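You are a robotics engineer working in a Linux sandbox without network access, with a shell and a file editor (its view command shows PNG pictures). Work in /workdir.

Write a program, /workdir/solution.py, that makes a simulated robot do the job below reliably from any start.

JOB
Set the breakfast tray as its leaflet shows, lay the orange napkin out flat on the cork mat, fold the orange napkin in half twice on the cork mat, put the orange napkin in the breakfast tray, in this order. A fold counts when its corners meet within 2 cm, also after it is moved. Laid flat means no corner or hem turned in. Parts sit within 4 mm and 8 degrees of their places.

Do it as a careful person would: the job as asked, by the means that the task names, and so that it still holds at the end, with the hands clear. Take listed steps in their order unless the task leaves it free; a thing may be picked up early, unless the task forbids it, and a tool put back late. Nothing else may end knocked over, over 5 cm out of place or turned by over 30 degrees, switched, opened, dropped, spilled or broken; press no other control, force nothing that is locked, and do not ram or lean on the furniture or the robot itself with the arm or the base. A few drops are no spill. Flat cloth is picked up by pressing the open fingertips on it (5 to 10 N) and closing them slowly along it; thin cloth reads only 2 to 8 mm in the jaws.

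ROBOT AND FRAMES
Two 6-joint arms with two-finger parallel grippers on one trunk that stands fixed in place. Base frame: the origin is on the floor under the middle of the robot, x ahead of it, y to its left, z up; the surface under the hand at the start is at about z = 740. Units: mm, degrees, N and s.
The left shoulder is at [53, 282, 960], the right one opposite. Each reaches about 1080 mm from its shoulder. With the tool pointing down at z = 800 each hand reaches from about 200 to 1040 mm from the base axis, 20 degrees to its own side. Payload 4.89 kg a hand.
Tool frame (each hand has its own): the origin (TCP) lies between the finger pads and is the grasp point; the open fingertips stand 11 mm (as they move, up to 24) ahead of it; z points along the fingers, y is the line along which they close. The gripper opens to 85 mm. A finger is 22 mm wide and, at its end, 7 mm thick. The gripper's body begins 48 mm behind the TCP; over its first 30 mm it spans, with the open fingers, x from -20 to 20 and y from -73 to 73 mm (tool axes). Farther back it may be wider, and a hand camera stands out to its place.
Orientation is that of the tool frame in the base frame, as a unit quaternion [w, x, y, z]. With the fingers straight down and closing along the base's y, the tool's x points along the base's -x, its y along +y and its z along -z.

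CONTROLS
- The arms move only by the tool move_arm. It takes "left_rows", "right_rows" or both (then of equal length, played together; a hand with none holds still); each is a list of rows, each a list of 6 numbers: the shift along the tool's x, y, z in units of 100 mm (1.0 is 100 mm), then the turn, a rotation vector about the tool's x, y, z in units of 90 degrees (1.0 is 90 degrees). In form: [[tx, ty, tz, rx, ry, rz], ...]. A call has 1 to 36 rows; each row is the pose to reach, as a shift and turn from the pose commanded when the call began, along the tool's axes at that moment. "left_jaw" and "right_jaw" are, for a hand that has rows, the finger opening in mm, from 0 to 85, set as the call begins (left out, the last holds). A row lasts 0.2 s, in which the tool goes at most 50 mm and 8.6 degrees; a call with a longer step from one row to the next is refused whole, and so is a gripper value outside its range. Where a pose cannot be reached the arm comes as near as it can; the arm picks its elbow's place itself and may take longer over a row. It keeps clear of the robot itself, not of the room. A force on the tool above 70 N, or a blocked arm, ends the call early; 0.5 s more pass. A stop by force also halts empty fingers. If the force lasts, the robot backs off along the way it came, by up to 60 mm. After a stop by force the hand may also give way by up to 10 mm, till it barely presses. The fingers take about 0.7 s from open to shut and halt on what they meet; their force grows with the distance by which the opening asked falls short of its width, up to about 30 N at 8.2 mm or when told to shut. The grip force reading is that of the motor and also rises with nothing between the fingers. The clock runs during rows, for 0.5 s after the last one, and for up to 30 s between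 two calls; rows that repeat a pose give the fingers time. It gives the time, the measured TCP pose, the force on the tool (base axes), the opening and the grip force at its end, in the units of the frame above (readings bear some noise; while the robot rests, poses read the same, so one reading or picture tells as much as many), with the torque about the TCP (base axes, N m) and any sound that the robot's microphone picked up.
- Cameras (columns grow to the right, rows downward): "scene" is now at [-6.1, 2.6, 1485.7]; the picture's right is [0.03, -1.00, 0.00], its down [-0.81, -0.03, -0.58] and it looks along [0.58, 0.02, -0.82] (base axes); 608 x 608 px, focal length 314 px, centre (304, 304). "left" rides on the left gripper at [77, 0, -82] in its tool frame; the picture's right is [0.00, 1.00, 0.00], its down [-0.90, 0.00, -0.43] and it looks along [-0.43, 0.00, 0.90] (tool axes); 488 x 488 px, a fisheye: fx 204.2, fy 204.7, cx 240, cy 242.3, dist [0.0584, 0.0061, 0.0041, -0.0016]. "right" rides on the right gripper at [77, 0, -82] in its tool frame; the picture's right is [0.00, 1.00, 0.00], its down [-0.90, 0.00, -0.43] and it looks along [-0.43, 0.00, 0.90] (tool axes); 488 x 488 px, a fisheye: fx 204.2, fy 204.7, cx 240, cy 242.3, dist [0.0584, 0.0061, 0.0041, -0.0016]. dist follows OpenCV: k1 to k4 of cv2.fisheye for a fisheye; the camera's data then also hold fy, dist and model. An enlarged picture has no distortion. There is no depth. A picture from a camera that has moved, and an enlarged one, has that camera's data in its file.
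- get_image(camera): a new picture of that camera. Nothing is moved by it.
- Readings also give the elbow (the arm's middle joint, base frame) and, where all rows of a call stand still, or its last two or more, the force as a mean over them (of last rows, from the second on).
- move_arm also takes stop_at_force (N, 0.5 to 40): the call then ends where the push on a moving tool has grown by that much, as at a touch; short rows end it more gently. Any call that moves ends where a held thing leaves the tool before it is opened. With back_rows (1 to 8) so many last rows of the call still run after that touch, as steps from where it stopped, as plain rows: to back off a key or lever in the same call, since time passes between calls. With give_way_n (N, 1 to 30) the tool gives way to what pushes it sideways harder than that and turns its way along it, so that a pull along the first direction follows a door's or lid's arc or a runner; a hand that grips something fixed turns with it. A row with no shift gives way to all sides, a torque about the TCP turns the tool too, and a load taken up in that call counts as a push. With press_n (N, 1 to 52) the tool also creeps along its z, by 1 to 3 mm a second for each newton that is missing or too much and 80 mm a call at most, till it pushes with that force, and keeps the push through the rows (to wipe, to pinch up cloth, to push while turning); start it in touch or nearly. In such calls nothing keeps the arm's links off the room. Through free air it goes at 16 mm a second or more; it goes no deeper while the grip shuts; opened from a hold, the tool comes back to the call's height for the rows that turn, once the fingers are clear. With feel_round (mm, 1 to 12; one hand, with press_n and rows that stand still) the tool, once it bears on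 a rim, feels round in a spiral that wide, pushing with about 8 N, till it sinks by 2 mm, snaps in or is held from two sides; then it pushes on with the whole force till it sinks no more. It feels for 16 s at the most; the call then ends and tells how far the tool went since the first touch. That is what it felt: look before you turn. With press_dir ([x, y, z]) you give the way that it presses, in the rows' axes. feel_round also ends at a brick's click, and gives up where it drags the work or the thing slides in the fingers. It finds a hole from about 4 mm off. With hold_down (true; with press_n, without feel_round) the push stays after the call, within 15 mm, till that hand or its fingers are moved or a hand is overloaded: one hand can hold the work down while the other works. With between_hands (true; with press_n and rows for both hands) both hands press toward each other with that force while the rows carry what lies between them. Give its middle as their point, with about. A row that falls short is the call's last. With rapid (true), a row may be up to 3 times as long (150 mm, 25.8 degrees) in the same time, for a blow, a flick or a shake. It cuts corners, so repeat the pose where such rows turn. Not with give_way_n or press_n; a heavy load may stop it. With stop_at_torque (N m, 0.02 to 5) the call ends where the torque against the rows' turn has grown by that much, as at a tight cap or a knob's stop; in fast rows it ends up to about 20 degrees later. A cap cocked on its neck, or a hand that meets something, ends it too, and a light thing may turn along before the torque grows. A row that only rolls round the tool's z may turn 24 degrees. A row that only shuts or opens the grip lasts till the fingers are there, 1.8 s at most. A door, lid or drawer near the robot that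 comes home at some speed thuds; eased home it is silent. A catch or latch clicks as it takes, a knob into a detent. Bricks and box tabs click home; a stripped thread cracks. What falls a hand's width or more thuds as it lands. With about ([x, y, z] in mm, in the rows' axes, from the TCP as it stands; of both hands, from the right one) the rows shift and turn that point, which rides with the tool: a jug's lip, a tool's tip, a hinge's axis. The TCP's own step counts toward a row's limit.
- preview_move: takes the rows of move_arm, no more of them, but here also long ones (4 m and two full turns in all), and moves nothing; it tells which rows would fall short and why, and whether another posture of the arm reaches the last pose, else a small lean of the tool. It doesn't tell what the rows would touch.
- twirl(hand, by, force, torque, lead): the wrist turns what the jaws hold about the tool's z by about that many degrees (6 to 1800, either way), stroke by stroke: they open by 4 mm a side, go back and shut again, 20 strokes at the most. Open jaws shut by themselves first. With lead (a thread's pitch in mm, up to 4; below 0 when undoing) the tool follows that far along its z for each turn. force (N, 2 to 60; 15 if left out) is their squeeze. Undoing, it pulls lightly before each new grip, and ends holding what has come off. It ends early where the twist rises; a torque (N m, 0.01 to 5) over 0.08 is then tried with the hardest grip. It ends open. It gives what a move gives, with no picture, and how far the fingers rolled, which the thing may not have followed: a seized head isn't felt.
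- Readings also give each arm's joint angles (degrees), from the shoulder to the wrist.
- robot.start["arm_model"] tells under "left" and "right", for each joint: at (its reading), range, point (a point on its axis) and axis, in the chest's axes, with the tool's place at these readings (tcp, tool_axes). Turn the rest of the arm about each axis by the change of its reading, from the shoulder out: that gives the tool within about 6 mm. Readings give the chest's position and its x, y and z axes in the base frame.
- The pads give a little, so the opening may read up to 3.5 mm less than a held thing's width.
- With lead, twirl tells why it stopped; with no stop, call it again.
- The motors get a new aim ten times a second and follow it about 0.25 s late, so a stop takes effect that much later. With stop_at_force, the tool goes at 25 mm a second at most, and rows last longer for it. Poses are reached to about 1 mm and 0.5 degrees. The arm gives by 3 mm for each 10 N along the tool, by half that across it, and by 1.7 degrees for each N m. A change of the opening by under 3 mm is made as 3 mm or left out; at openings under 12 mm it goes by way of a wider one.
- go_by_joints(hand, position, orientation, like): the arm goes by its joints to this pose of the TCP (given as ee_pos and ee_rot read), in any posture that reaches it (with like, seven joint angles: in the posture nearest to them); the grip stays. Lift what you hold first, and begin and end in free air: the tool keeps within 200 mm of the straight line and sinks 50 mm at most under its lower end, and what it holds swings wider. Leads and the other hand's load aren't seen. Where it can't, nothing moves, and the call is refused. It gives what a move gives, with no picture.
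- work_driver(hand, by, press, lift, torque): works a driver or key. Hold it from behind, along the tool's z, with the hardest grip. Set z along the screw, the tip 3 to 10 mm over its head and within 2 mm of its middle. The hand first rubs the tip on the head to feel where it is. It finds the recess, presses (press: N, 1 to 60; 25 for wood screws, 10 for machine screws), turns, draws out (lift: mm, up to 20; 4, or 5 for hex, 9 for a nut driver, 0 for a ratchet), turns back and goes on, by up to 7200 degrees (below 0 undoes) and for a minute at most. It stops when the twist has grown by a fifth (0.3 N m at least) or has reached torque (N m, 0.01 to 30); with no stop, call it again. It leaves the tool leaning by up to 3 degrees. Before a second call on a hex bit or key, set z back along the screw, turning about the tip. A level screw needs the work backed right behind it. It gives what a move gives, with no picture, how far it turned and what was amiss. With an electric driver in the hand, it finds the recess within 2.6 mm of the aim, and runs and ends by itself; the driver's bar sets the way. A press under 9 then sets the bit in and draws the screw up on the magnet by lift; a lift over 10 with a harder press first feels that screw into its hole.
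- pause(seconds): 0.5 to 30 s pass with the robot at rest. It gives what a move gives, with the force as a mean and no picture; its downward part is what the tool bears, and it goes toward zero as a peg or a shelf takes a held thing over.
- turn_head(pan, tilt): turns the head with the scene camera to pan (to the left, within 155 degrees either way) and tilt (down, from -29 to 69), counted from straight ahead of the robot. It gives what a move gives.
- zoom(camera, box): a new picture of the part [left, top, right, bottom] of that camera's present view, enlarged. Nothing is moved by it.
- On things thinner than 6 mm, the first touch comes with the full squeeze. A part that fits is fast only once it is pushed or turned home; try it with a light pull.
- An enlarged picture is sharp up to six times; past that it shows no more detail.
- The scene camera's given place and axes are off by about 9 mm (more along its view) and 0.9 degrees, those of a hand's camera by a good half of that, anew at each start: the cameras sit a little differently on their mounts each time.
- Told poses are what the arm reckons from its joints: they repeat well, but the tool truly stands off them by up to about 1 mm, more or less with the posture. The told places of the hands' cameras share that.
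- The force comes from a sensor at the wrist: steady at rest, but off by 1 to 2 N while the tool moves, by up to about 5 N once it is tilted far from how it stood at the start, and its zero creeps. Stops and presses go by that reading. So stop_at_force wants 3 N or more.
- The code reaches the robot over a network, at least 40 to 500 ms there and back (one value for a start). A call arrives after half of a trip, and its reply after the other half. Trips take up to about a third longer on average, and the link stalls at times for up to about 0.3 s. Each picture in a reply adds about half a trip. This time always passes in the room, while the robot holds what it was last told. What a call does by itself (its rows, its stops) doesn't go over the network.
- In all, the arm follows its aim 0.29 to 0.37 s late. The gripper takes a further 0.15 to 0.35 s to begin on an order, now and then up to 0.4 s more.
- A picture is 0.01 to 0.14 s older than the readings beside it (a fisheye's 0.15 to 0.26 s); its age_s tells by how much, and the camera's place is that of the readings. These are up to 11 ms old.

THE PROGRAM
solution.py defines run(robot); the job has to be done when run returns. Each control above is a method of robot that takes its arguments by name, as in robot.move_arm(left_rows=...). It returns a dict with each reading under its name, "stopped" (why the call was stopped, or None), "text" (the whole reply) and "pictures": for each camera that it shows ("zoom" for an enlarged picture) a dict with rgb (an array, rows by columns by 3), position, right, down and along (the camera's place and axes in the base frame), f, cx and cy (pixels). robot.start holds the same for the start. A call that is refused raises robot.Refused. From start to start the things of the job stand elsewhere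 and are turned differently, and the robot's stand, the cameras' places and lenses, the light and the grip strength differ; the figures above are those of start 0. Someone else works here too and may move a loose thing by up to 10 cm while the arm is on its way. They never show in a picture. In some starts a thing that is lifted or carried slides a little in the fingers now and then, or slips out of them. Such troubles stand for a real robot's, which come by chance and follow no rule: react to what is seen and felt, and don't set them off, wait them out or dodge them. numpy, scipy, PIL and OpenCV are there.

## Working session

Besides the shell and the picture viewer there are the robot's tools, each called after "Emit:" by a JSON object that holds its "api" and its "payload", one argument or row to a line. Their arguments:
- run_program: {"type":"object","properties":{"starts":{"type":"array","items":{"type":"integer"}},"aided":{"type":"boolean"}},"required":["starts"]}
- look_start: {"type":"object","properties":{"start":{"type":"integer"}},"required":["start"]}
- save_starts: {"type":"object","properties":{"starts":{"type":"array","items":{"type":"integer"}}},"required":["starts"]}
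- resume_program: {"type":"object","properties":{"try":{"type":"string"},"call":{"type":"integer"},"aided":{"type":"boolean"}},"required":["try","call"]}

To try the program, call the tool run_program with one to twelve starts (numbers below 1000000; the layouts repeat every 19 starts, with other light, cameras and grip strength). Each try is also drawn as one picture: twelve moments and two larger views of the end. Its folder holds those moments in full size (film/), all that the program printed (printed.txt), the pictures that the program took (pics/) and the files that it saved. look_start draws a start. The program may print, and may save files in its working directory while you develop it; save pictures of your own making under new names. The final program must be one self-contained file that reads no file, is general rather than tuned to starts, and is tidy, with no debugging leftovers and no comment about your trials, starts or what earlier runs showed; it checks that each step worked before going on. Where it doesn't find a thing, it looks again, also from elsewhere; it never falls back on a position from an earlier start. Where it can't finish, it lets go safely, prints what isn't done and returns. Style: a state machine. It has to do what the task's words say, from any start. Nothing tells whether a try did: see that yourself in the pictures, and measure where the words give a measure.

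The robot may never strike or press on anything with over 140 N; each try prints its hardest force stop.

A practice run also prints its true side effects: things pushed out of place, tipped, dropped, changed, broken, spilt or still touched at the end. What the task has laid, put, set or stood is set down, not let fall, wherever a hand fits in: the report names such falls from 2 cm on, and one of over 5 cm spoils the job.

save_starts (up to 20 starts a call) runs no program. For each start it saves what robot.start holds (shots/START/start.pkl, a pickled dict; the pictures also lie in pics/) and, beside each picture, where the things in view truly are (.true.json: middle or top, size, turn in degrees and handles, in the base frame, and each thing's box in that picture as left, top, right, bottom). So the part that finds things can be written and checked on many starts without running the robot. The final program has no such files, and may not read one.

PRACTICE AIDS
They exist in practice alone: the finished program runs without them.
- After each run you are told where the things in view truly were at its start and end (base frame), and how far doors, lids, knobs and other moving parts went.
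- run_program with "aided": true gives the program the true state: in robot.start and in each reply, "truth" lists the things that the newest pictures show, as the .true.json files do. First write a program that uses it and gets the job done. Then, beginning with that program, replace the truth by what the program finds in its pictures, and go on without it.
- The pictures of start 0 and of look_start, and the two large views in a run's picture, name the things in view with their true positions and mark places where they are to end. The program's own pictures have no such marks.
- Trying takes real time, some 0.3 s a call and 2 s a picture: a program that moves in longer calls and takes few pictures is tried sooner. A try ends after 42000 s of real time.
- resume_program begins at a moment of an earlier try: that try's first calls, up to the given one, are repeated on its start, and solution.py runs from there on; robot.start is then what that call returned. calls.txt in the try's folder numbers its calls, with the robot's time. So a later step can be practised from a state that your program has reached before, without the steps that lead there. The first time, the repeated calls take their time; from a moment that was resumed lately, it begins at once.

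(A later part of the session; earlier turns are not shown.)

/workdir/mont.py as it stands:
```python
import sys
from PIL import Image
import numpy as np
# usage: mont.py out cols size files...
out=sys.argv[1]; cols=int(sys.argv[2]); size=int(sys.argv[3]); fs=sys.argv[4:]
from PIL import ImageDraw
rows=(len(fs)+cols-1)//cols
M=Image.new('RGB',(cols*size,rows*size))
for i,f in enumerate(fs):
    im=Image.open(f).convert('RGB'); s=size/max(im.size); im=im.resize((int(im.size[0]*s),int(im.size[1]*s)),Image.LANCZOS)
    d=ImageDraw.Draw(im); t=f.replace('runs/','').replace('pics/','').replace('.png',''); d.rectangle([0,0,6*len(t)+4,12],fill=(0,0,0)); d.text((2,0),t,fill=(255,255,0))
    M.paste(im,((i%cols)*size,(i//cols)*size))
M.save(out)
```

Emit:
{"api": "run_program", "payload": {
  "starts": [0,1,2,3,4,5,7,10,11,14,15,17],
  "aided": true
}}

```text
start 0: the program ran to its end; ended at 310 s after 116 calls; force stops 0; side effects: bt napkin is still touched; picture: runs/022_start0/film.png
truly, at the start (base frame, mm): egg cup middle [620.0, -327.0, 763.0], turned -99.0 degrees; boiled egg middle [646.0, -480.0, 767.0], turned 27.0 degrees; salt pot middle [620.0, -168.0, 768.0], turned 9.0 degrees; pepper pot middle [616.0, -104.0, 768.0], turned 99.0 degrees; little jam jar middle [578.0, -243.0, 762.0], turned 9.0 degrees; orange napkin middle [728.0, 420.0, 760.0], its own corners [[690.0, 433.0, 743.0], [741.0, 335.0, 743.0], [768.0, 535.0, 752.0], [696.0, 510.0, 740.0]], 22% lying open; cork mat top [763.0, 125.0, 743.0], turned -90.0 degrees; breakfast tray top [788.0, -220.0, 746.0], turned -90.0 degrees; egg ring middle [606.0, -402.0, 746.0], turned -90.0 degrees; breakfast tray middle [788.0, -260.0, 752.0], turned -90.0 degrees
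truly, at the end (base frame, mm): egg cup middle [620.0, -327.0, 763.0], turned -99.0 degrees; boiled egg middle [646.0, -480.0, 767.0], turned 27.0 degrees; salt pot middle [620.0, -168.0, 768.0], turned 9.0 degrees; pepper pot middle [616.0, -104.0, 768.0], turned 99.0 degrees; little jam jar middle [578.0, -243.0, 762.0], turned 9.0 degrees; orange napkin middle [775.0, 143.0, 745.0], its own corners [[893.0, 6.0, 745.0], [639.0, 3.0, 762.0], [629.0, 282.0, 744.0], [897.0, 271.0, 744.0]], 96% lying open; cork mat top [763.0, 125.0, 743.0], turned -90.0 degrees; breakfast tray top [788.0, -220.0, 746.0], turned -90.0 degrees; breakfast tray leaflet middle [1066.0, -170.0, 873.0], turned -90.0 degrees; breakfast tray middle [788.0, -260.0, 752.0], turned -90.0 degrees

start 1: the program ran to its end; ended at 270 s after 103 calls; force stops 0; side effects: bt napkin is still touched; picture: runs/022_start1/film.png
truly, at the start (base frame, mm): egg cup middle [499.0, -271.0, 763.0], turned -81.0 degrees; boiled egg middle [517.0, -383.0, 771.0], turned -94.0 degrees; salt pot middle [513.0, -181.0, 768.0], turned -163.0 degrees; pepper pot middle [530.0, -61.0, 768.0], turned -5.0 degrees; little jam jar middle [514.0, -457.0, 762.0], turned 66.0 degrees; orange napkin middle [657.0, 454.0, 758.0], its own corners [[615.0, 467.0, 745.0], [640.0, 379.0, 741.0], [657.0, 536.0, 756.0], [644.0, 545.0, 741.0]], 20% lying open; cork mat top [663.0, 175.0, 743.0], turned -90.0 degrees; breakfast tray top [688.0, -170.0, 746.0], turned -90.0 degrees; breakfast tray middle [688.0, -210.0, 752.0], turned -90.0 degrees; breakfast tray leaflet middle [981.0, -174.0, 873.0], turned -92.0 degrees; egg ring middle [517.0, -383.0, 746.0], turned -94.0 degrees
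truly, at the end (base frame, mm): egg cup middle [499.0, -271.0, 763.0], turned -81.0 degrees; boiled egg middle [517.0, -383.0, 771.0], turned -94.0 degrees; salt pot middle [513.0, -181.0, 768.0], turned -163.0 degrees; pepper pot middle [530.0, -61.0, 768.0], turned -5.0 degrees; little jam jar middle [514.0, -457.0, 762.0], turned 66.0 degrees; orange napkin middle [663.0, 173.0, 745.0], its own corners [[515.0, 314.0, 750.0], [805.0, 303.0, 752.0], [800.0, 37.0, 756.0], [563.0, 50.0, 744.0]], 96% lying open; cork mat top [663.0, 175.0, 743.0], turned -90.0 degrees; breakfast tray top [688.0, -170.0, 746.0], turned -90.0 degrees; breakfast tray leaflet middle [981.0, -174.0, 873.0], turned -92.0 degrees; breakfast tray middle [688.0, -210.0, 752.0], turned -90.0 degrees

start 2: the program ran to its end; ended at 256 s after 92 calls; force stops 0; side effects: bt napkin is still touched; picture: runs/022_start2/film.png
truly, at the start (base frame, mm): egg cup middle [447.0, -326.0, 763.0], turned 118.0 degrees; boiled egg middle [447.0, -642.0, 767.0], turned 97.0 degrees; salt pot middle [469.0, -488.0, 768.0], turned 155.0 degrees; pepper pot middle [407.0, -242.0, 768.0], turned 135.0 degrees; little jam jar middle [456.0, -409.0, 762.0], turned 104.0 degrees; orange napkin middle [592.0, 258.0, 761.0], its own corners [[566.0, 282.0, 741.0], [604.0, 178.0, 743.0], [542.0, 284.0, 741.0], [581.0, 364.0, 741.0]], 19% lying open; cork mat top [613.0, -25.0, 743.0], turned -90.0 degrees; breakfast tray top [638.0, -370.0, 746.0], turned -90.0 degrees; egg ring middle [456.0, -552.0, 746.0], turned -90.0 degrees; breakfast tray middle [638.0, -410.0, 752.0], turned -90.0 degrees
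truly, at the end (base frame, mm): egg cup middle [447.0, -326.0, 763.0], turned 118.0 degrees; boiled egg middle [447.0, -642.0, 767.0], turned 97.0 degrees; salt pot middle [469.0, -488.0, 768.0], turned 155.0 degrees; pepper pot middle [407.0, -242.0, 768.0], turned 135.0 degrees; little jam jar middle [456.0, -409.0, 762.0], turned 104.0 degrees; orange napkin middle [566.0, 223.0, 751.0], its own corners [[586.0, 118.0, 757.0], [513.0, 122.0, 744.0], [658.0, 256.0, 741.0], [616.0, 306.0, 741.0]], 26% lying open; cork mat top [613.0, -25.0, 743.0], turned -90.0 degrees; breakfast tray top [638.0, -370.0, 746.0], turned -90.0 degrees; egg ring middle [456.0, -552.0, 746.0], turned -90.0 degrees

start 3: the program ran to its end; ended at 252 s after 105 calls; force stops 0; side effects: none; picture: runs/022_start3/film.png
truly, at the start (base frame, mm): egg cup middle [571.0, -322.0, 763.0], turned 68.0 degrees; boiled egg middle [647.0, -475.0, 771.0], turned -109.0 degrees; salt pot middle [564.0, -122.0, 768.0], turned -96.0 degrees; pepper pot middle [552.0, -205.0, 768.0], turned -65.0 degrees; little jam jar middle [554.0, -532.0, 762.0], turned -89.0 degrees; orange napkin middle [789.0, 429.0, 760.0], its own corners [[772.0, 451.0, 741.0], [758.0, 347.0, 742.0], [908.0, 485.0, 741.0], [837.0, 514.0, 741.0]], 26% lying open; cork mat top [713.0, 125.0, 743.0], turned -90.0 degrees; breakfast tray top [738.0, -220.0, 746.0], turned -90.0 degrees; breakfast tray middle [738.0, -260.0, 752.0], turned -90.0 degrees; egg ring middle [647.0, -475.0, 746.0], turned -109.0 degrees; breakfast tray leaflet middle [1030.0, -212.0, 873.0], turned -92.0 degrees
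truly, at the end (base frame, mm): egg cup middle [571.0, -322.0, 763.0], turned 68.0 degrees; boiled egg middle [647.0, -475.0, 771.0], turned -109.0 degrees; salt pot middle [564.0, -122.0, 768.0], turned -96.0 degrees; pepper pot middle [552.0, -205.0, 768.0], turned -65.0 degrees; little jam jar middle [554.0, -532.0, 762.0], turned -89.0 degrees; orange napkin middle [707.0, 140.0, 746.0], its own corners [[846.0, 268.0, 744.0], [824.0, -15.0, 755.0], [547.0, 10.0, 744.0], [607.0, 268.0, 759.0]], 92% lying open; cork mat top [713.0, 125.0, 743.0], turned -90.0 degrees; breakfast tray top [738.0, -220.0, 746.0], turned -90.0 degrees; egg ring middle [647.0, -475.0, 746.0], turned -109.0 degrees

start 4: the program ran to its end; ended at 274 s after 103 calls; force stops 0; side effects: bt napkin is still touched; picture: runs/022_start4/film.png
truly, at the start (base frame, mm): egg cup middle [506.0, -329.0, 763.0], turned -80.0 degrees; boiled egg middle [517.0, -405.0, 771.0], turned -71.0 degrees; salt pot middle [478.0, -104.0, 768.0], turned 72.0 degrees; pepper pot middle [605.0, -482.0, 768.0], turned 123.0 degrees; little jam jar middle [509.0, -222.0, 762.0], turned -91.0 degrees; orange napkin middle [658.0, 467.0, 762.0], its own corners [[655.0, 504.0, 741.0], [620.0, 389.0, 741.0], [645.0, 458.0, 795.0], [721.0, 575.0, 741.0]], 23% lying open; cork mat top [663.0, 125.0, 743.0], turned -90.0 degrees; breakfast tray top [688.0, -220.0, 746.0], turned -90.0 degrees; egg ring middle [517.0, -405.0, 746.0], turned -71.0 degrees; breakfast tray middle [688.0, -260.0, 752.0], turned -90.0 degrees
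truly, at the end (base frame, mm): egg cup middle [506.0, -329.0, 763.0], turned -80.0 degrees; boiled egg middle [517.0, -405.0, 771.0], turned -71.0 degrees; salt pot middle [478.0, -104.0, 768.0], turned 72.0 degrees; pepper pot middle [605.0, -482.0, 768.0], turned 123.0 degrees; little jam jar middle [509.0, -222.0, 762.0], turned -91.0 degrees; orange napkin middle [613.0, 128.0, 745.0], its own corners [[463.0, 261.0, 741.0], [745.0, 266.0, 752.0], [759.0, -9.0, 744.0], [495.0, -18.0, 744.0]], 91% lying open; cork mat top [663.0, 125.0, 743.0], turned -90.0 degrees; breakfast tray top [688.0, -220.0, 746.0], turned -90.0 degrees; breakfast tray middle [688.0, -260.0, 752.0], turned -90.0 degrees; egg ring middle [517.0, -405.0, 746.0], turned -71.0 degrees

start 5: the program ran to its end; ended at 254 s after 100 calls; force stops 0; side effects: none; picture: runs/022_start5/film.png
truly, at the start (base frame, mm): egg cup middle [664.0, -596.0, 763.0], turned -92.0 degrees; boiled egg middle [548.0, -504.0, 771.0], turned -95.0 degrees; salt pot middle [573.0, -223.0, 768.0], turned 11.0 degrees; pepper pot middle [561.0, -445.0, 768.0], turned 94.0 degrees; little jam jar middle [560.0, -346.0, 762.0], turned -82.0 degrees; orange napkin middle [692.0, 333.0, 762.0], its own corners [[673.0, 370.0, 742.0], [653.0, 260.0, 742.0], [642.0, 349.0, 786.0], [725.0, 424.0, 741.0]], 18% lying open; cork mat top [713.0, 25.0, 743.0], turned -90.0 degrees; breakfast tray top [738.0, -320.0, 746.0], turned -90.0 degrees; egg ring middle [548.0, -504.0, 746.0], turned -95.0 degrees; breakfast tray middle [738.0, -360.0, 752.0], turned -90.0 degrees
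truly, at the end (base frame, mm): egg cup middle [664.0, -596.0, 763.0], turned -92.0 degrees; boiled egg middle [548.0, -504.0, 771.0], turned -95.0 degrees; salt pot middle [573.0, -223.0, 768.0], turned 11.0 degrees; pepper pot middle [561.0, -445.0, 768.0], turned 94.0 degrees; little jam jar middle [560.0, -346.0, 762.0], turned -82.0 degrees; orange napkin middle [658.0, 4.0, 746.0], its own corners [[593.0, -138.0, 747.0], [591.0, -143.0, 752.0], [588.0, 147.0, 751.0], [610.0, 138.0, 744.0]], 50% lying open; cork mat top [713.0, 25.0, 743.0], turned -90.0 degrees; breakfast tray top [738.0, -320.0, 746.0], turned -90.0 degrees; egg ring middle [548.0, -504.0, 746.0], turned -95.0 degrees; breakfast tray middle [738.0, -360.0, 752.0], turned -90.0 degrees

start 7: the program ran to its end; ended at 260 s after 102 calls; force stops 0; side effects: none; picture: runs/022_start7/film.png
truly, at the start (base frame, mm): egg cup middle [556.0, -425.0, 763.0], turned -90.0 degrees; boiled egg middle [548.0, -316.0, 767.0], turned 102.0 degrees; salt pot middle [523.0, -228.0, 768.0], turned -170.0 degrees; pepper pot middle [577.0, -231.0, 768.0], turned 34.0 degrees; little jam jar middle [612.0, -629.0, 762.0], turned -178.0 degrees; orange napkin middle [715.0, 349.0, 760.0], its own corners [[705.0, 367.0, 741.0], [676.0, 255.0, 743.0], [681.0, 328.0, 787.0], [772.0, 451.0, 741.0]], 22% lying open; cork mat top [713.0, 25.0, 743.0], turned -90.0 degrees; breakfast tray top [738.0, -320.0, 746.0], turned -90.0 degrees; egg ring middle [556.0, -502.0, 746.0], turned -90.0 degrees; breakfast tray middle [738.0, -360.0, 752.0], turned -90.0 degrees
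truly, at the end (base frame, mm): egg cup middle [556.0, -425.0, 763.0], turned -90.0 degrees; boiled egg middle [548.0, -316.0, 767.0], turned 102.0 degrees; salt pot middle [523.0, -228.0, 768.0], turned -170.0 degrees; pepper pot middle [577.0, -231.0, 768.0], turned 34.0 degrees; little jam jar middle [612.0, -629.0, 762.0], turned -178.0 degrees; orange napkin middle [657.0, 7.0, 746.0], its own corners [[593.0, 154.0, 744.0], [592.0, 145.0, 753.0], [590.0, -141.0, 744.0], [589.0, -138.0, 744.0]], 49% lying open; cork mat top [713.0, 25.0, 743.0], turned -90.0 degrees; breakfast tray top [738.0, -320.0, 746.0], turned -90.0 degrees; breakfast tray middle [738.0, -360.0, 752.0], turned -90.0 degrees; egg ring middle [556.0, -502.0, 746.0], turned -90.0 degrees; breakfast tray leaflet middle [1017.0, -345.0, 873.0], turned -93.0 degrees

start 10: the program ran to its end; ended at 274 s after 118 calls; force stops 0; side effects: none; picture: runs/022_start10/film.png
truly, at the start (base frame, mm): egg cup middle [304.0, -320.0, 763.0], turned -86.0 degrees; boiled egg middle [357.0, -513.0, 767.0], turned -100.0 degrees; salt pot middle [276.0, -90.0, 768.0], turned -67.0 degrees; pepper pot middle [273.0, -212.0, 768.0], turned 132.0 degrees; little jam jar middle [332.0, -235.0, 762.0], turned -95.0 degrees; orange napkin middle [419.0, 458.0, 762.0], its own corners [[398.0, 476.0, 741.0], [432.0, 374.0, 743.0], [368.0, 499.0, 754.0], [419.0, 560.0, 741.0]], 17% lying open; cork mat top [463.0, 125.0, 743.0], turned -90.0 degrees; breakfast tray top [488.0, -220.0, 746.0], turned -90.0 degrees; breakfast tray middle [488.0, -260.0, 752.0], turned -90.0 degrees; breakfast tray leaflet middle [796.0, -89.0, 873.0], turned -82.0 degrees; egg ring middle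 [306.0, -402.0, 746.0], turned -90.0 degrees
truly, at the end (base frame, mm): egg cup middle [304.0, -320.0, 763.0], turned -86.0 degrees; boiled egg middle [357.0, -513.0, 767.0], turned -100.0 degrees; salt pot middle [276.0, -90.0, 768.0], turned -67.0 degrees; pepper pot middle [273.0, -212.0, 768.0], turned 132.0 degrees; little jam jar middle [332.0, -235.0, 762.0], turned -95.0 degrees; orange napkin middle [536.0, 106.0, 746.0], its own corners [[600.0, 253.0, 754.0], [592.0, 246.0, 744.0], [599.0, -43.0, 744.0], [605.0, -39.0, 744.0]], 49% lying open; cork mat top [463.0, 125.0, 743.0], turned -90.0 degrees; breakfast tray top [488.0, -220.0, 746.0], turned -90.0 degrees; breakfast tray leaflet middle [796.0, -89.0, 873.0], turned -82.0 degrees; lemon square middle [488.0, -812.0, 762.0], turned -92.0 degrees; brownie middle [388.0, -812.0, 762.0], turned -87.0 degrees; breakfast tray middle [488.0, -260.0, 752.0], turned -90.0 degrees; egg ring middle [306.0, -402.0, 746.0], turned -90.0 degrees

start 11: the program ran to its end; ended at 269 s after 98 calls; force stops 0; side effects: bt napkin is still touched; picture: runs/022_start11/film.png
truly, at the start (base frame, mm): egg cup middle [749.0, -420.0, 763.0], turned -77.0 degrees; boiled egg middle [675.0, -278.0, 767.0], turned -47.0 degrees; salt pot middle [633.0, -57.0, 768.0], turned -101.0 degrees; pepper pot middle [627.0, -119.0, 768.0], turned -100.0 degrees; little jam jar middle [645.0, -186.0, 762.0], turned -13.0 degrees; orange napkin middle [843.0, 474.0, 759.0], its own corners [[812.0, 479.0, 743.0], [851.0, 384.0, 742.0], [792.0, 528.0, 764.0], [805.0, 546.0, 741.0]], 20% lying open; cork mat top [813.0, 175.0, 743.0], turned -90.0 degrees; breakfast tray top [838.0, -170.0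, 746.0], turned -90.0 degrees; egg ring middle [656.0, -352.0, 746.0], turned -90.0 degrees; breakfast tray middle [838.0, -210.0, 752.0], turned -90.0 degrees
truly, at the end (base frame, mm): egg cup middle [749.0, -420.0, 763.0], turned -77.0 degrees; boiled egg middle [675.0, -278.0, 767.0], turned -47.0 degrees; salt pot middle [633.0, -57.0, 768.0], turned -101.0 degrees; pepper pot middle [627.0, -119.0, 768.0], turned -100.0 degrees; little jam jar middle [645.0, -186.0, 762.0], turned -13.0 degrees; orange napkin middle [787.0, 347.0, 755.0], its own corners [[698.0, 276.0, 753.0], [815.0, 468.0, 760.0], [747.0, 334.0, 767.0], [761.0, 271.0, 749.0]], 28% lying open; cork mat top [813.0, 175.0, 743.0], turned -90.0 degrees; breakfast tray top [838.0, -170.0, 746.0], turned -90.0 degrees

start 14: the program ran to its end; ended at 264 s after 114 calls; force stops 0; side effects: bt napkin is still touched; picture: runs/022_start14/film.png
truly, at the start (base frame, mm): egg cup middle [248.0, -669.0, 763.0], turned -108.0 degrees; boiled egg middle [295.0, -572.0, 767.0], turned 139.0 degrees; salt pot middle [380.0, -494.0, 768.0], turned -135.0 degrees; pepper pot middle [352.0, -542.0, 768.0], turned -121.0 degrees; little jam jar middle [320.0, -634.0, 762.0], turned -144.0 degrees; orange napkin middle [854.0, -250.0, 763.0], its own corners [[865.0, -211.0, 741.0], [785.0, -297.0, 743.0], [850.0, -216.0, 767.0], [958.0, -195.0, 741.0]], 20% lying open; cork mat top [663.0, -486.0, 743.0], turned -135.0 degrees; breakfast tray top [437.0, -748.0, 746.0], turned -135.0 degrees; egg ring middle [180.0, -748.0, 746.0], turned -135.0 degrees; breakfast tray middle [409.0, -776.0, 752.0], turned -135.0 degrees; lemon square middle [18.0, -1167.0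, 762.0], turned -137.0 degrees; brownie middle [-52.0, -1096.0, 762.0], turned -132.0 degrees; breakfast tray leaflet middle [596.0, -1009.0, 873.0], turned -132.0 degrees
truly, at the end (base frame, mm): egg cup middle [248.0, -669.0, 763.0], turned -108.0 degrees; boiled egg middle [295.0, -572.0, 767.0], turned 139.0 degrees; salt pot middle [380.0, -494.0, 768.0], turned -135.0 degrees; pepper pot middle [352.0, -542.0, 768.0], turned -121.0 degrees; little jam jar middle [320.0, -634.0, 762.0], turned -144.0 degrees; orange napkin middle [602.0, -485.0, 750.0], its own corners [[589.0, -515.0, 754.0], [594.0, -625.0, 761.0], [583.0, -377.0, 747.0], [586.0, -333.0, 743.0]], 46% lying open; cork mat top [663.0, -486.0, 743.0], turned -135.0 degrees; breakfast tray top [437.0, -748.0, 746.0], turned -135.0 degrees

start 15: the program ran to its end; ended at 299 s after 125 calls; force stops 0; side effects: bt napkin is still touched; picture: runs/022_start15/film.png
truly, at the start (base frame, mm): egg cup middle [500.0, -469.0, 763.0], turned -94.0 degrees; boiled egg middle [535.0, -650.0, 767.0], turned -106.0 degrees; salt pot middle [523.0, -261.0, 768.0], turned -31.0 degrees; pepper pot middle [501.0, -324.0, 768.0], turned 58.0 degrees; little jam jar middle [512.0, -405.0, 762.0], turned -91.0 degrees; orange napkin middle [691.0, 272.0, 760.0], its own corners [[650.0, 294.0, 742.0], [703.0, 197.0, 743.0], [687.0, 369.0, 761.0], [646.0, 351.0, 741.0]], 19% lying open; cork mat top [663.0, -25.0, 743.0], turned -90.0 degrees; breakfast tray top [688.0, -370.0, 746.0], turned -90.0 degrees; egg ring middle [506.0, -552.0, 746.0], turned -90.0 degrees; breakfast tray middle [688.0, -410.0, 752.0], turned -90.0 degrees
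truly, at the end (base frame, mm): egg cup middle [500.0, -469.0, 763.0], turned -94.0 degrees; boiled egg middle [535.0, -650.0, 767.0], turned -106.0 degrees; salt pot middle [520.0, -263.0, 768.0], turned -31.0 degrees; pepper pot middle [501.0, -324.0, 768.0], turned 58.0 degrees; little jam jar middle [512.0, -405.0, 762.0], turned -91.0 degrees; orange napkin middle [621.0, -56.0, 744.0], its own corners [[767.0, -195.0, 744.0], [505.0, -175.0, 743.0], [477.0, 91.0, 744.0], [764.0, 90.0, 744.0]], 96% lying open; cork mat top [663.0, -25.0, 743.0], turned -90.0 degrees; breakfast tray top [688.0, -370.0, 746.0], turned -90.0 degrees; breakfast tray middle [688.0, -410.0, 752.0], turned -90.0 degrees; egg ring middle [506.0, -552.0, 746.0], turned -90.0 degrees

start 17: the program ran to its end; ended at 309 s after 120 calls; force stops 0; side effects: bt napkin is still touched; picture: runs/022_start17/film.png
truly, at the start (base frame, mm): egg cup middle [545.0, -356.0, 763.0], turned -94.0 degrees; boiled egg middle [584.0, -555.0, 767.0], turned 112.0 degrees; salt pot middle [558.0, -161.0, 768.0], turned 160.0 degrees; pepper pot middle [528.0, -221.0, 768.0], turned -87.0 degrees; little jam jar middle [541.0, -290.0, 762.0], turned -92.0 degrees; orange napkin middle [702.0, 375.0, 759.0], its own corners [[662.0, 389.0, 741.0], [683.0, 289.0, 742.0], [725.0, 470.0, 754.0], [678.0, 458.0, 741.0]], 22% lying open; cork mat top [713.0, 75.0, 743.0], turned -90.0 degrees; breakfast tray top [738.0, -270.0, 746.0], turned -90.0 degrees; egg ring middle [556.0, -452.0, 746.0], turned -90.0 degrees; breakfast tray middle [738.0, -310.0, 752.0], turned -90.0 degrees
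truly, at the end (base frame, mm): egg cup middle [545.0, -356.0, 763.0], turned -94.0 degrees; boiled egg middle [584.0, -555.0, 767.0], turned 112.0 degrees; salt pot middle [558.0, -161.0, 768.0], turned 160.0 degrees; pepper pot middle [528.0, -221.0, 768.0], turned -87.0 degrees; little jam jar middle [541.0, -290.0, 762.0], turned -92.0 degrees; orange napkin middle [712.0, 41.0, 744.0], its own corners [[575.0, -118.0, 749.0], [841.0, -69.0, 743.0], [844.0, 198.0, 748.0], [563.0, 167.0, 744.0]], 97% lying open; cork mat top [713.0, 75.0, 743.0], turned -90.0 degrees; breakfast tray top [738.0, -270.0, 746.0], turned -90.0 degrees; breakfast tray middle [738.0, -310.0, 752.0], turned -90.0 degrees; breakfast tray leaflet middle [1051.0, -318.0, 873.0], turned -91.0 degrees
```

```bash
cd /workdir; python3 sm.py 022; grep -h TAUT runs/022_*/log.txt | head -50
```

```text
022_start0   [116 309.9s r2253  ONTOP(.22) choose find INS heap(.23) draw(.29) tail(.28) draw(.49) edge!S!R(.64) INS(.65) heap(.57) draw(.25) tail(.26) draw(.55) edge!S!S
022_start1   [103 270.2s r1977 (.2) choose find INS heap(.21) draw(.32) tail(.33) draw(.45) edge!S!S(.97) INS(.95) hem!S(.97) INS(.96) hem!S
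022_start2   [92 255.9s r1723  ONTOP(.19) choose find INS heap(.19) draw(.27) tail(.28) draw(.5) tail(.49) draw(.42) tail(.38) draw(.3) tail(.29) draw(.28) tail
022_start3   [105 251.7s r1724  ONTOP(.26) choose find INS heap(.25) draw(.37) tail(.36) draw(.45) edge!S!S(.78) INS(.78) hem!L!S(.94) INS(.93) hem!S(.92) INS
022_start4   [103 273.8s r1805  ONTOP(.23) choose find INS heap(.23) draw(.33) tail(.35) draw(.57) edge!S!S(.95) INS hem!S(.98) INS(.98) hem!S
022_start5   [100 253.1s r1778 (.18) choose find INS heap(.19) draw(.27) tail(.28) draw(.29) tail(.28) draw(.68) edge!S!S(.96) INS(.96) fold_once{7,25}
022_start7   [102 259.3s r1832 (.22) choose find INS heap(.23) draw(.23) tail(.24) draw(.61) edge!S!S(.98) INS(.97) hem!S(.92) INS(.96) fold_once{3,13}
022_start10   [118 273.4s r1785  ONTOP(.17) choose find INS heap(.18) draw(.26) tail(.27) draw(.46) edge!S!S!R(.95) INS(.94) hem!S(.92) INS(.93) hem!S(.96) INS fold_once{7,15}
022_start11   [98 268.5s r2075 (.2) choose find INS heap(.17) draw(.25) tail(.29) draw(.6) edge!S!S(.65) INS(.67) heap(.6) draw(.35) tail(.34) draw
022_start14   [114 264.4s r1843  ONTOP(.2) choose find INS heap(.18) draw(.29) tail(.28) draw(.43) tail(.43) draw(.4) tail(.42) draw(.46) edge!L(.43) INS(.46) INS heap(.42) draw(.29) tail(.29) draw(.47) tail
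022_start15   [125 298.7s r2380 (.19) choose find INS heap(.17) draw(.24) tail(.25) draw(.64) edge!S!S(.59) INS(.61) heap(.56) draw(.32) tail(.35) draw(.47) edge!S!L!S
022_start17   [120 309.4s r2182 (.22) choose find INS heap(.23) draw(.28) tail[miss](.28) INS(.28) heap(.26) draw(.28) tail(.27) draw(.39) tail(.39) draw(.41) tail(.43) draw(.4) edge!S!S
    -> TAUT gain 42 span 260 [-1.5, -2.9, -0.5] [0.8, 3.4, 0.0]
    -> TAUT gain 60 span 310 [-0.7, -3.2, -0.8] [1.0, 2.8, 0.6]
    -> TAUT gain 36 span 234 [0.0, -2.8, -0.4] [-0.6, 2.4, 0.4]
    -> TAUT gain 36 span 277 [-0.9, -3.0, -0.3] [0.4, 3.1, 0.0]
    -> TAUT gain 29 span 235 [0.3, -3.0, 0.0] [-0.2, 2.4, -0.4]
    -> TAUT gain 14 span 211 [0.4, -2.0, 0.0] [-0.1, 1.8, -0.3]
    -> TAUT gain 4 span 215 [-0.4, -1.8, 0.3] [-0.1, 2.1, 0.3]
    -> TAUT gain 38 span 267 [-1.5, -2.4, 0.2] [0.4, 3.6, -0.5]
    -> TAUT gain 25 span 223 [-1.1, -2.3, 0.3] [-0.3, 2.7, -0.6]
    -> TAUT gain 6 span 213 [-0.4, -2.1, 0.3] [0.0, 2.4, -0.5]
    -> TAUT gain 14 span 222 [-1.0, -1.7, -0.2] [-0.1, 2.2, -0.5]
    -> TAUT gain 55 span 324 [0.6, -2.9, -0.4] [0.1, 2.8, 0.2]
    -> TAUT gain 12 span 217 [-0.2, -2.9, -0.5] [0.4, 2.8, 0.0]
    -> TAUT gain 57 span 312 [-0.2, -2.7, 0.0] [0.6, 2.2, -0.2]
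    -> TAUT gain 10 span 215 [0.3, -3.1, -0.8] [-0.1, 2.7, 0.1]
    -> TAUT gain 46 span 302 [0.8, -3.2, 0.1] [-0.5, 2.6, 0.4]
    -> TAUT gain 38 span 244 [0.1, -3.1, -0.1] [-0.2, 2.7, 0.4]
    -> TAUT gain 46 span 338 [-0.7, -3.1, -0.6] [1.0, 3.2, 0.0]
    -> TAUT gain 35 span 241 [-0.3, -2.2, 0.0] [0.0, 1.9, 0.2]
    -> TAUT gain 50 span 303 [-0.3, -3.0, -0.2] [1.0, 3.2, -0.5]
    -> TAUT gain 12 span 210 [-0.2, -1.6, -0.7] [0.3, 2.1, -0.4]
    -> TAUT gain 10 span 224 [-0.2, -1.8, -0.7] [0.3, 2.6, -0.2]
    -> TAUT gain 14 span 220 [-0.1, -2.1, -0.9] [0.4, 2.7, 0.0]
    -> TAUT gain 50 span 313 [-0.1, -2.1, 0.2] [0.4, 2.9, -0.2]
    -> TAUT gain 20 span 217 [0.9, -1.8, 0.9] [0.3, 1.8, -0.5]
    -> TAUT gain 17 span 223 [1.3, -2.0, -0.1] [0.3, 2.8, -0.3]
    -> TAUT gain 6 span 214 [0.9, -2.0, 0.0] [0.4, 2.9, 0.1]
    -> TAUT gain 40 span 304 [-0.8, -1.7, -0.2] [0.4, 2.0, -0.5]
    -> TAUT gain 19 span 225 [-0.3, -2.4, -0.6] [-0.3, 3.0, -0.4]
    -> TAUT gain 61 span 324 [-0.2, -3.3, -0.2] [0.8, 3.2, -0.6]
    -> TAUT gain 28 span 234 [0.1, -2.2, -0.5] [-0.3, 3.2, -0.5]
    -> TAUT gain 15 span 214 [-0.1, -2.6, -0.3] [0.3, 3.3, -0.4]
```

```bash
cd /workdir
ls runs/022_start1 runs/022_start4 runs/022_start10; python3 mont.py pics/m.png 5 380 runs/022_start1/c*.jpg
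```

```text
runs/022_start1:
c01w.jpg
c02w.jpg
c03w.jpg
c04h.jpg
c05w.jpg
c06w.jpg
c07h.jpg
c08r.jpg
c09r.jpg
c10w.jpg
c11r.jpg
c12r.jpg
c13w.jpg
c14r.jpg
c15r.jpg
cal.pkl
calls.txt
film
film.png
log.txt
pics
printed.txt
solution.py

runs/022_start10:
c01w.jpg
c02w.jpg
c03w.jpg
c04h.jpg
c05w.jpg
c06w.jpg
c07h.jpg
c08r.jpg
c09r.jpg
c10w.jpg
c11r.jpg
c12r.jpg
c13w.jpg
c14r.jpg
c15r.jpg
c16w.jpg
c17w.jpg
cal.pkl
calls.txt
film
film.png
log.txt
pics
printed.txt
solution.py

runs/022_start4:
c01w.jpg
c02w.jpg
c03w.jpg
c04h.jpg
c05w.jpg
c06w.jpg
c07h.jpg
c08r.jpg
c09r.jpg
c10w.jpg
c11r.jpg
c12r.jpg
c13w.jpg
c14r.jpg
c15r.jpg
cal.pkl
calls.txt
film
film.png
log.txt
pics
printed.txt
solution.py
```

View /workdir/pics/m.png

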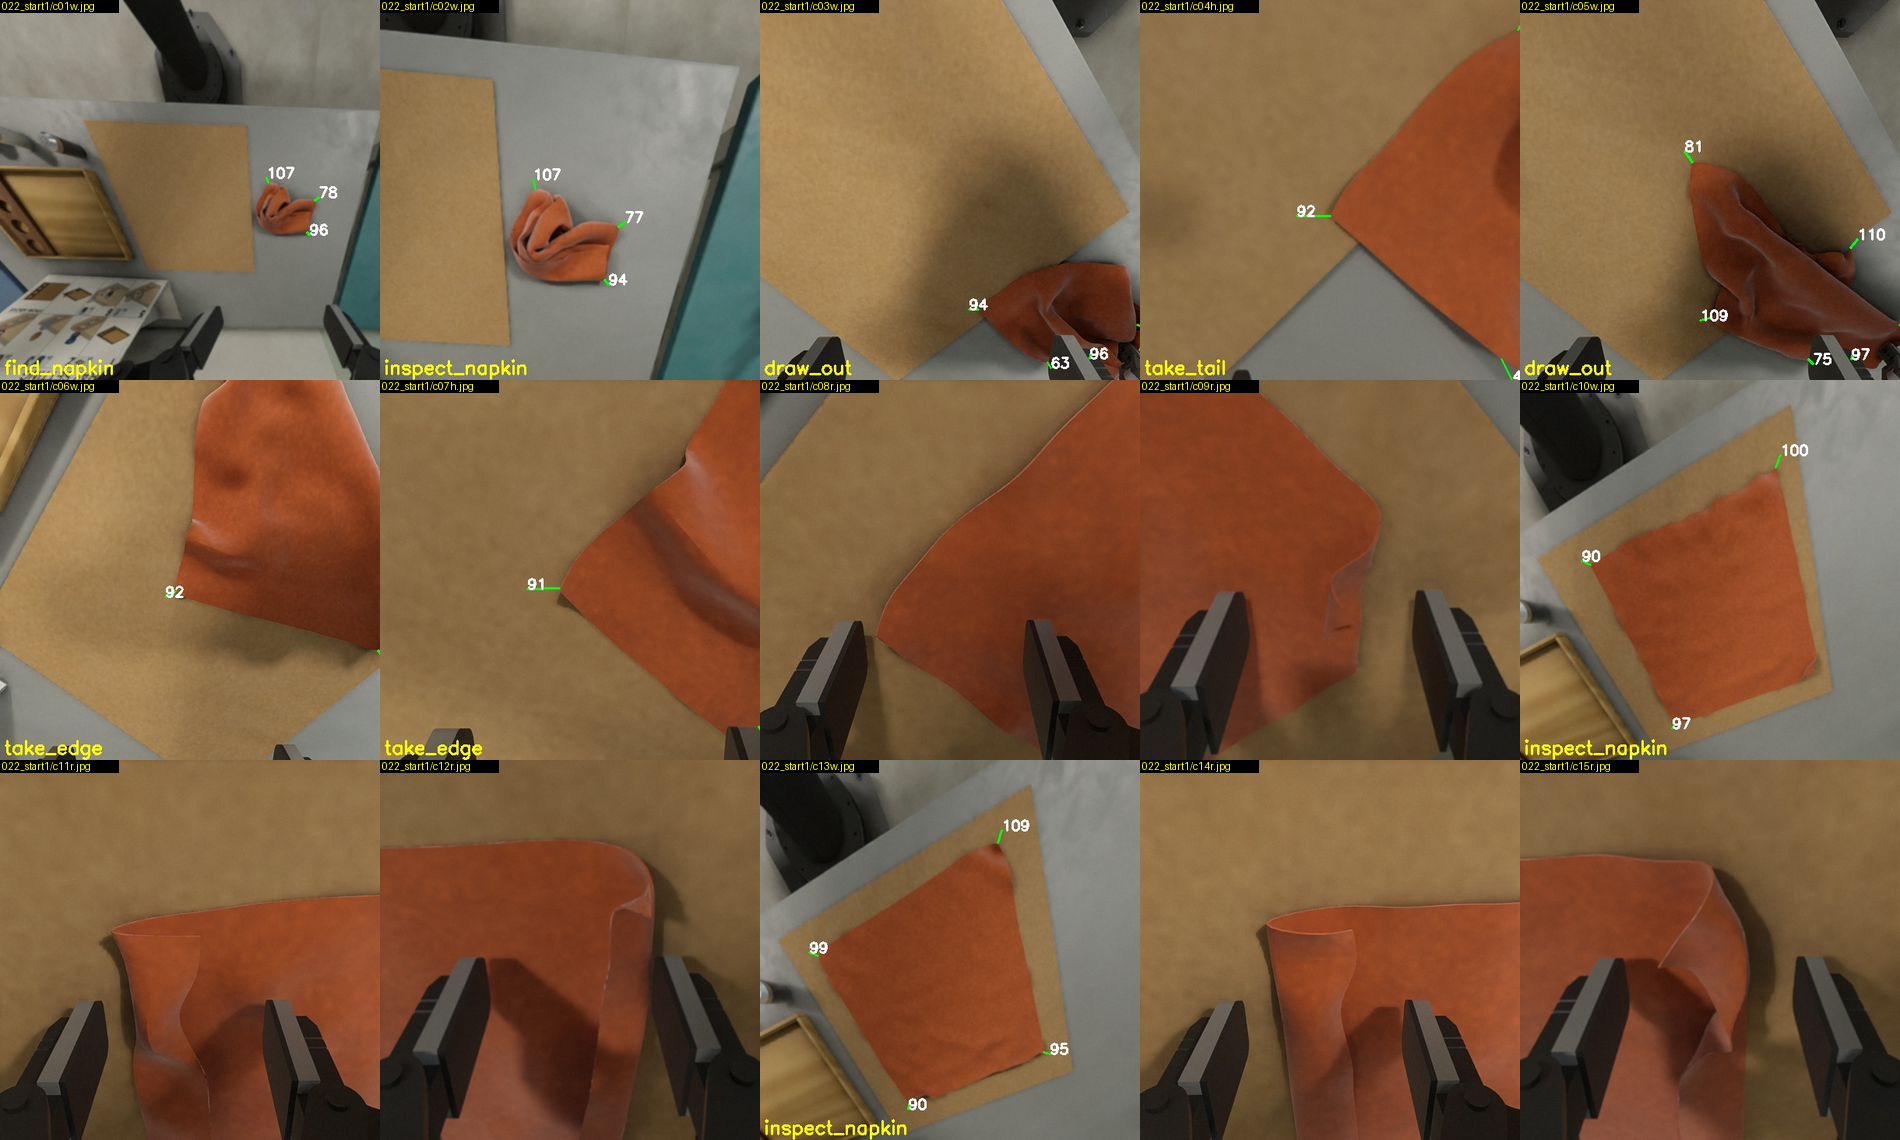

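```bash
cd /workdir; python3 mont.py pics/m.png 6 320 runs/022_start4/c0[5-9]*.jpg runs/022_start4/c1*.jpg  runs/022_start10/c0[5-9]*.jpg runs/022_start10/c1*.jpg; grep -h RESULT runs/022_start{4,10,5,7,3}/log.txt | cut -c1-220 | awk '{print}' | grep -v "open 0.[12]"
```

```text
RESULT inspect_napkin sides [282.4 293.8 296.9 294.6] gaps [ 3.7  0.5 26.  16.5] | open 0.95 top 765.0 z [753. 745. 765. 746.] d01,12,23,30,02,13 [288.3 242.7 267.1 288.1 367.3 397.4]
RESULT inspect_napkin sides [296.8 300.5 296.5 290.8] gaps [ 2.1  9.8 10.6  2. ] | open 0.98 top 754.0 z [744. 750. 744. 751.] d01,12,23,30,02,13 [286.2 275.1 290.3 294.1 405.9 403.8]
RESULT inspect_napkin sides [274.1 294.5 302.9 298. ] gaps [ 2.7  7.3 33.8  5.4] | open 0.94 top 757.0 z [744. 744. 744. 746.] d01,12,23,30,02,13 [264.  256.8 273.9 286.9 388.5 375.4]
RESULT inspect_napkin sides [285.9 288.3 298.4 284.6] gaps [ 5.2 10.1 32.2  2.1] | open 0.93 top 760.0 z [754. 760. 744. 758.] d01,12,23,30,02,13 [264.4 265.9 278.3 272.3 398.1 364.8]
RESULT inspect_napkin sides [295.3 293.1 297.2 288.6] gaps [5.7 6.1 8.8 0.2] | open 0.96 top 758.0 z [744. 753. 749. 744.] d01,12,23,30,02,13 [276.1 281.1 292.4 290.  405.3 400.3]
RESULT fold_once sides [147.9 302.2 148.1 299.4] gaps [ 5.6  5.5 10.8  1.5] | open 0.49 top 758.0 z [754. 744. 744. 744.] d01,12,23,30,02,13 [ 14.6 289.1   7.2 292.2 296.2 285.3]
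RESULT inspect_napkin sides [295.4 300.9 286.2 286.4] gaps [3.6 4.9 0.7 6.1] | open 0.96 top 761.0 z [746. 745. 744. 761.] d01,12,23,30,02,13 [291.4 283.6 286.1 281.7 404.2 403.6]
RESULT fold_once sides [150.  294.7 147.6 305.9] gaps [3.3 1.8 4.1 8.8] | open 0.5 top 758.0 z [747. 752. 751. 744.] d01,12,23,30,02,13 [  7.3 290.   24.8 276.5 285.1 281.8]
RESULT inspect_napkin sides [293.2 299.1 289.9 287.1] gaps [1.2 6.1 0.4 6. ] | open 0.97 top 757.0 z [744. 754. 749. 744.] d01,12,23,30,02,13 [290.5 283.8 287.4 282.6 400.7 408.4]
RESULT inspect_napkin sides [299.9 290.8 291.5 290.3] gaps [2.8 5.1 2.3 7.5] | open 0.96 top 754.0 z [753. 751. 744. 744.] d01,12,23,30,02,13 [287.1 285.6 291.7 275.2 402.8 403.1]
RESULT fold_once sides [145.2 295.7 147.4 303.2] gaps [0.6 2.7 7.9 7.1] | open 0.49 top 765.0 z [744. 753. 744. 744.] d01,12,23,30,02,13 [ 12.8 286.1   3.2 292.  295.  283.2]
RESULT inspect_napkin sides [240.1 302.9 253.5 270.5] gaps [ 5.2 17.8  4.5  0.8] | open 0.78 top 767.0 z [760. 747. 745. 746.] d01,12,23,30,02,13 [231.4 200.  279.6 252.6 353.7 323.5]
RESULT inspect_napkin sides [273.6 294.5 301.5 293.4] gaps [ 6.  31.2  3.9  1.5] | open 0.93 top 759.0 z [752. 746. 744. 744.] d01,12,23,30,02,13 [290.1 267.4 257.6 265.8 397.5 365.5]
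RESULT inspect_napkin sides [285.3 293.5 286.3 294.8] gaps [ 1.   5.3 28.   4.8] | open 0.92 top 759.0 z [744. 755. 744. 759.] d01,12,23,30,02,13 [284.1 278.3 265.3 239.5 394.9 356.6]
```

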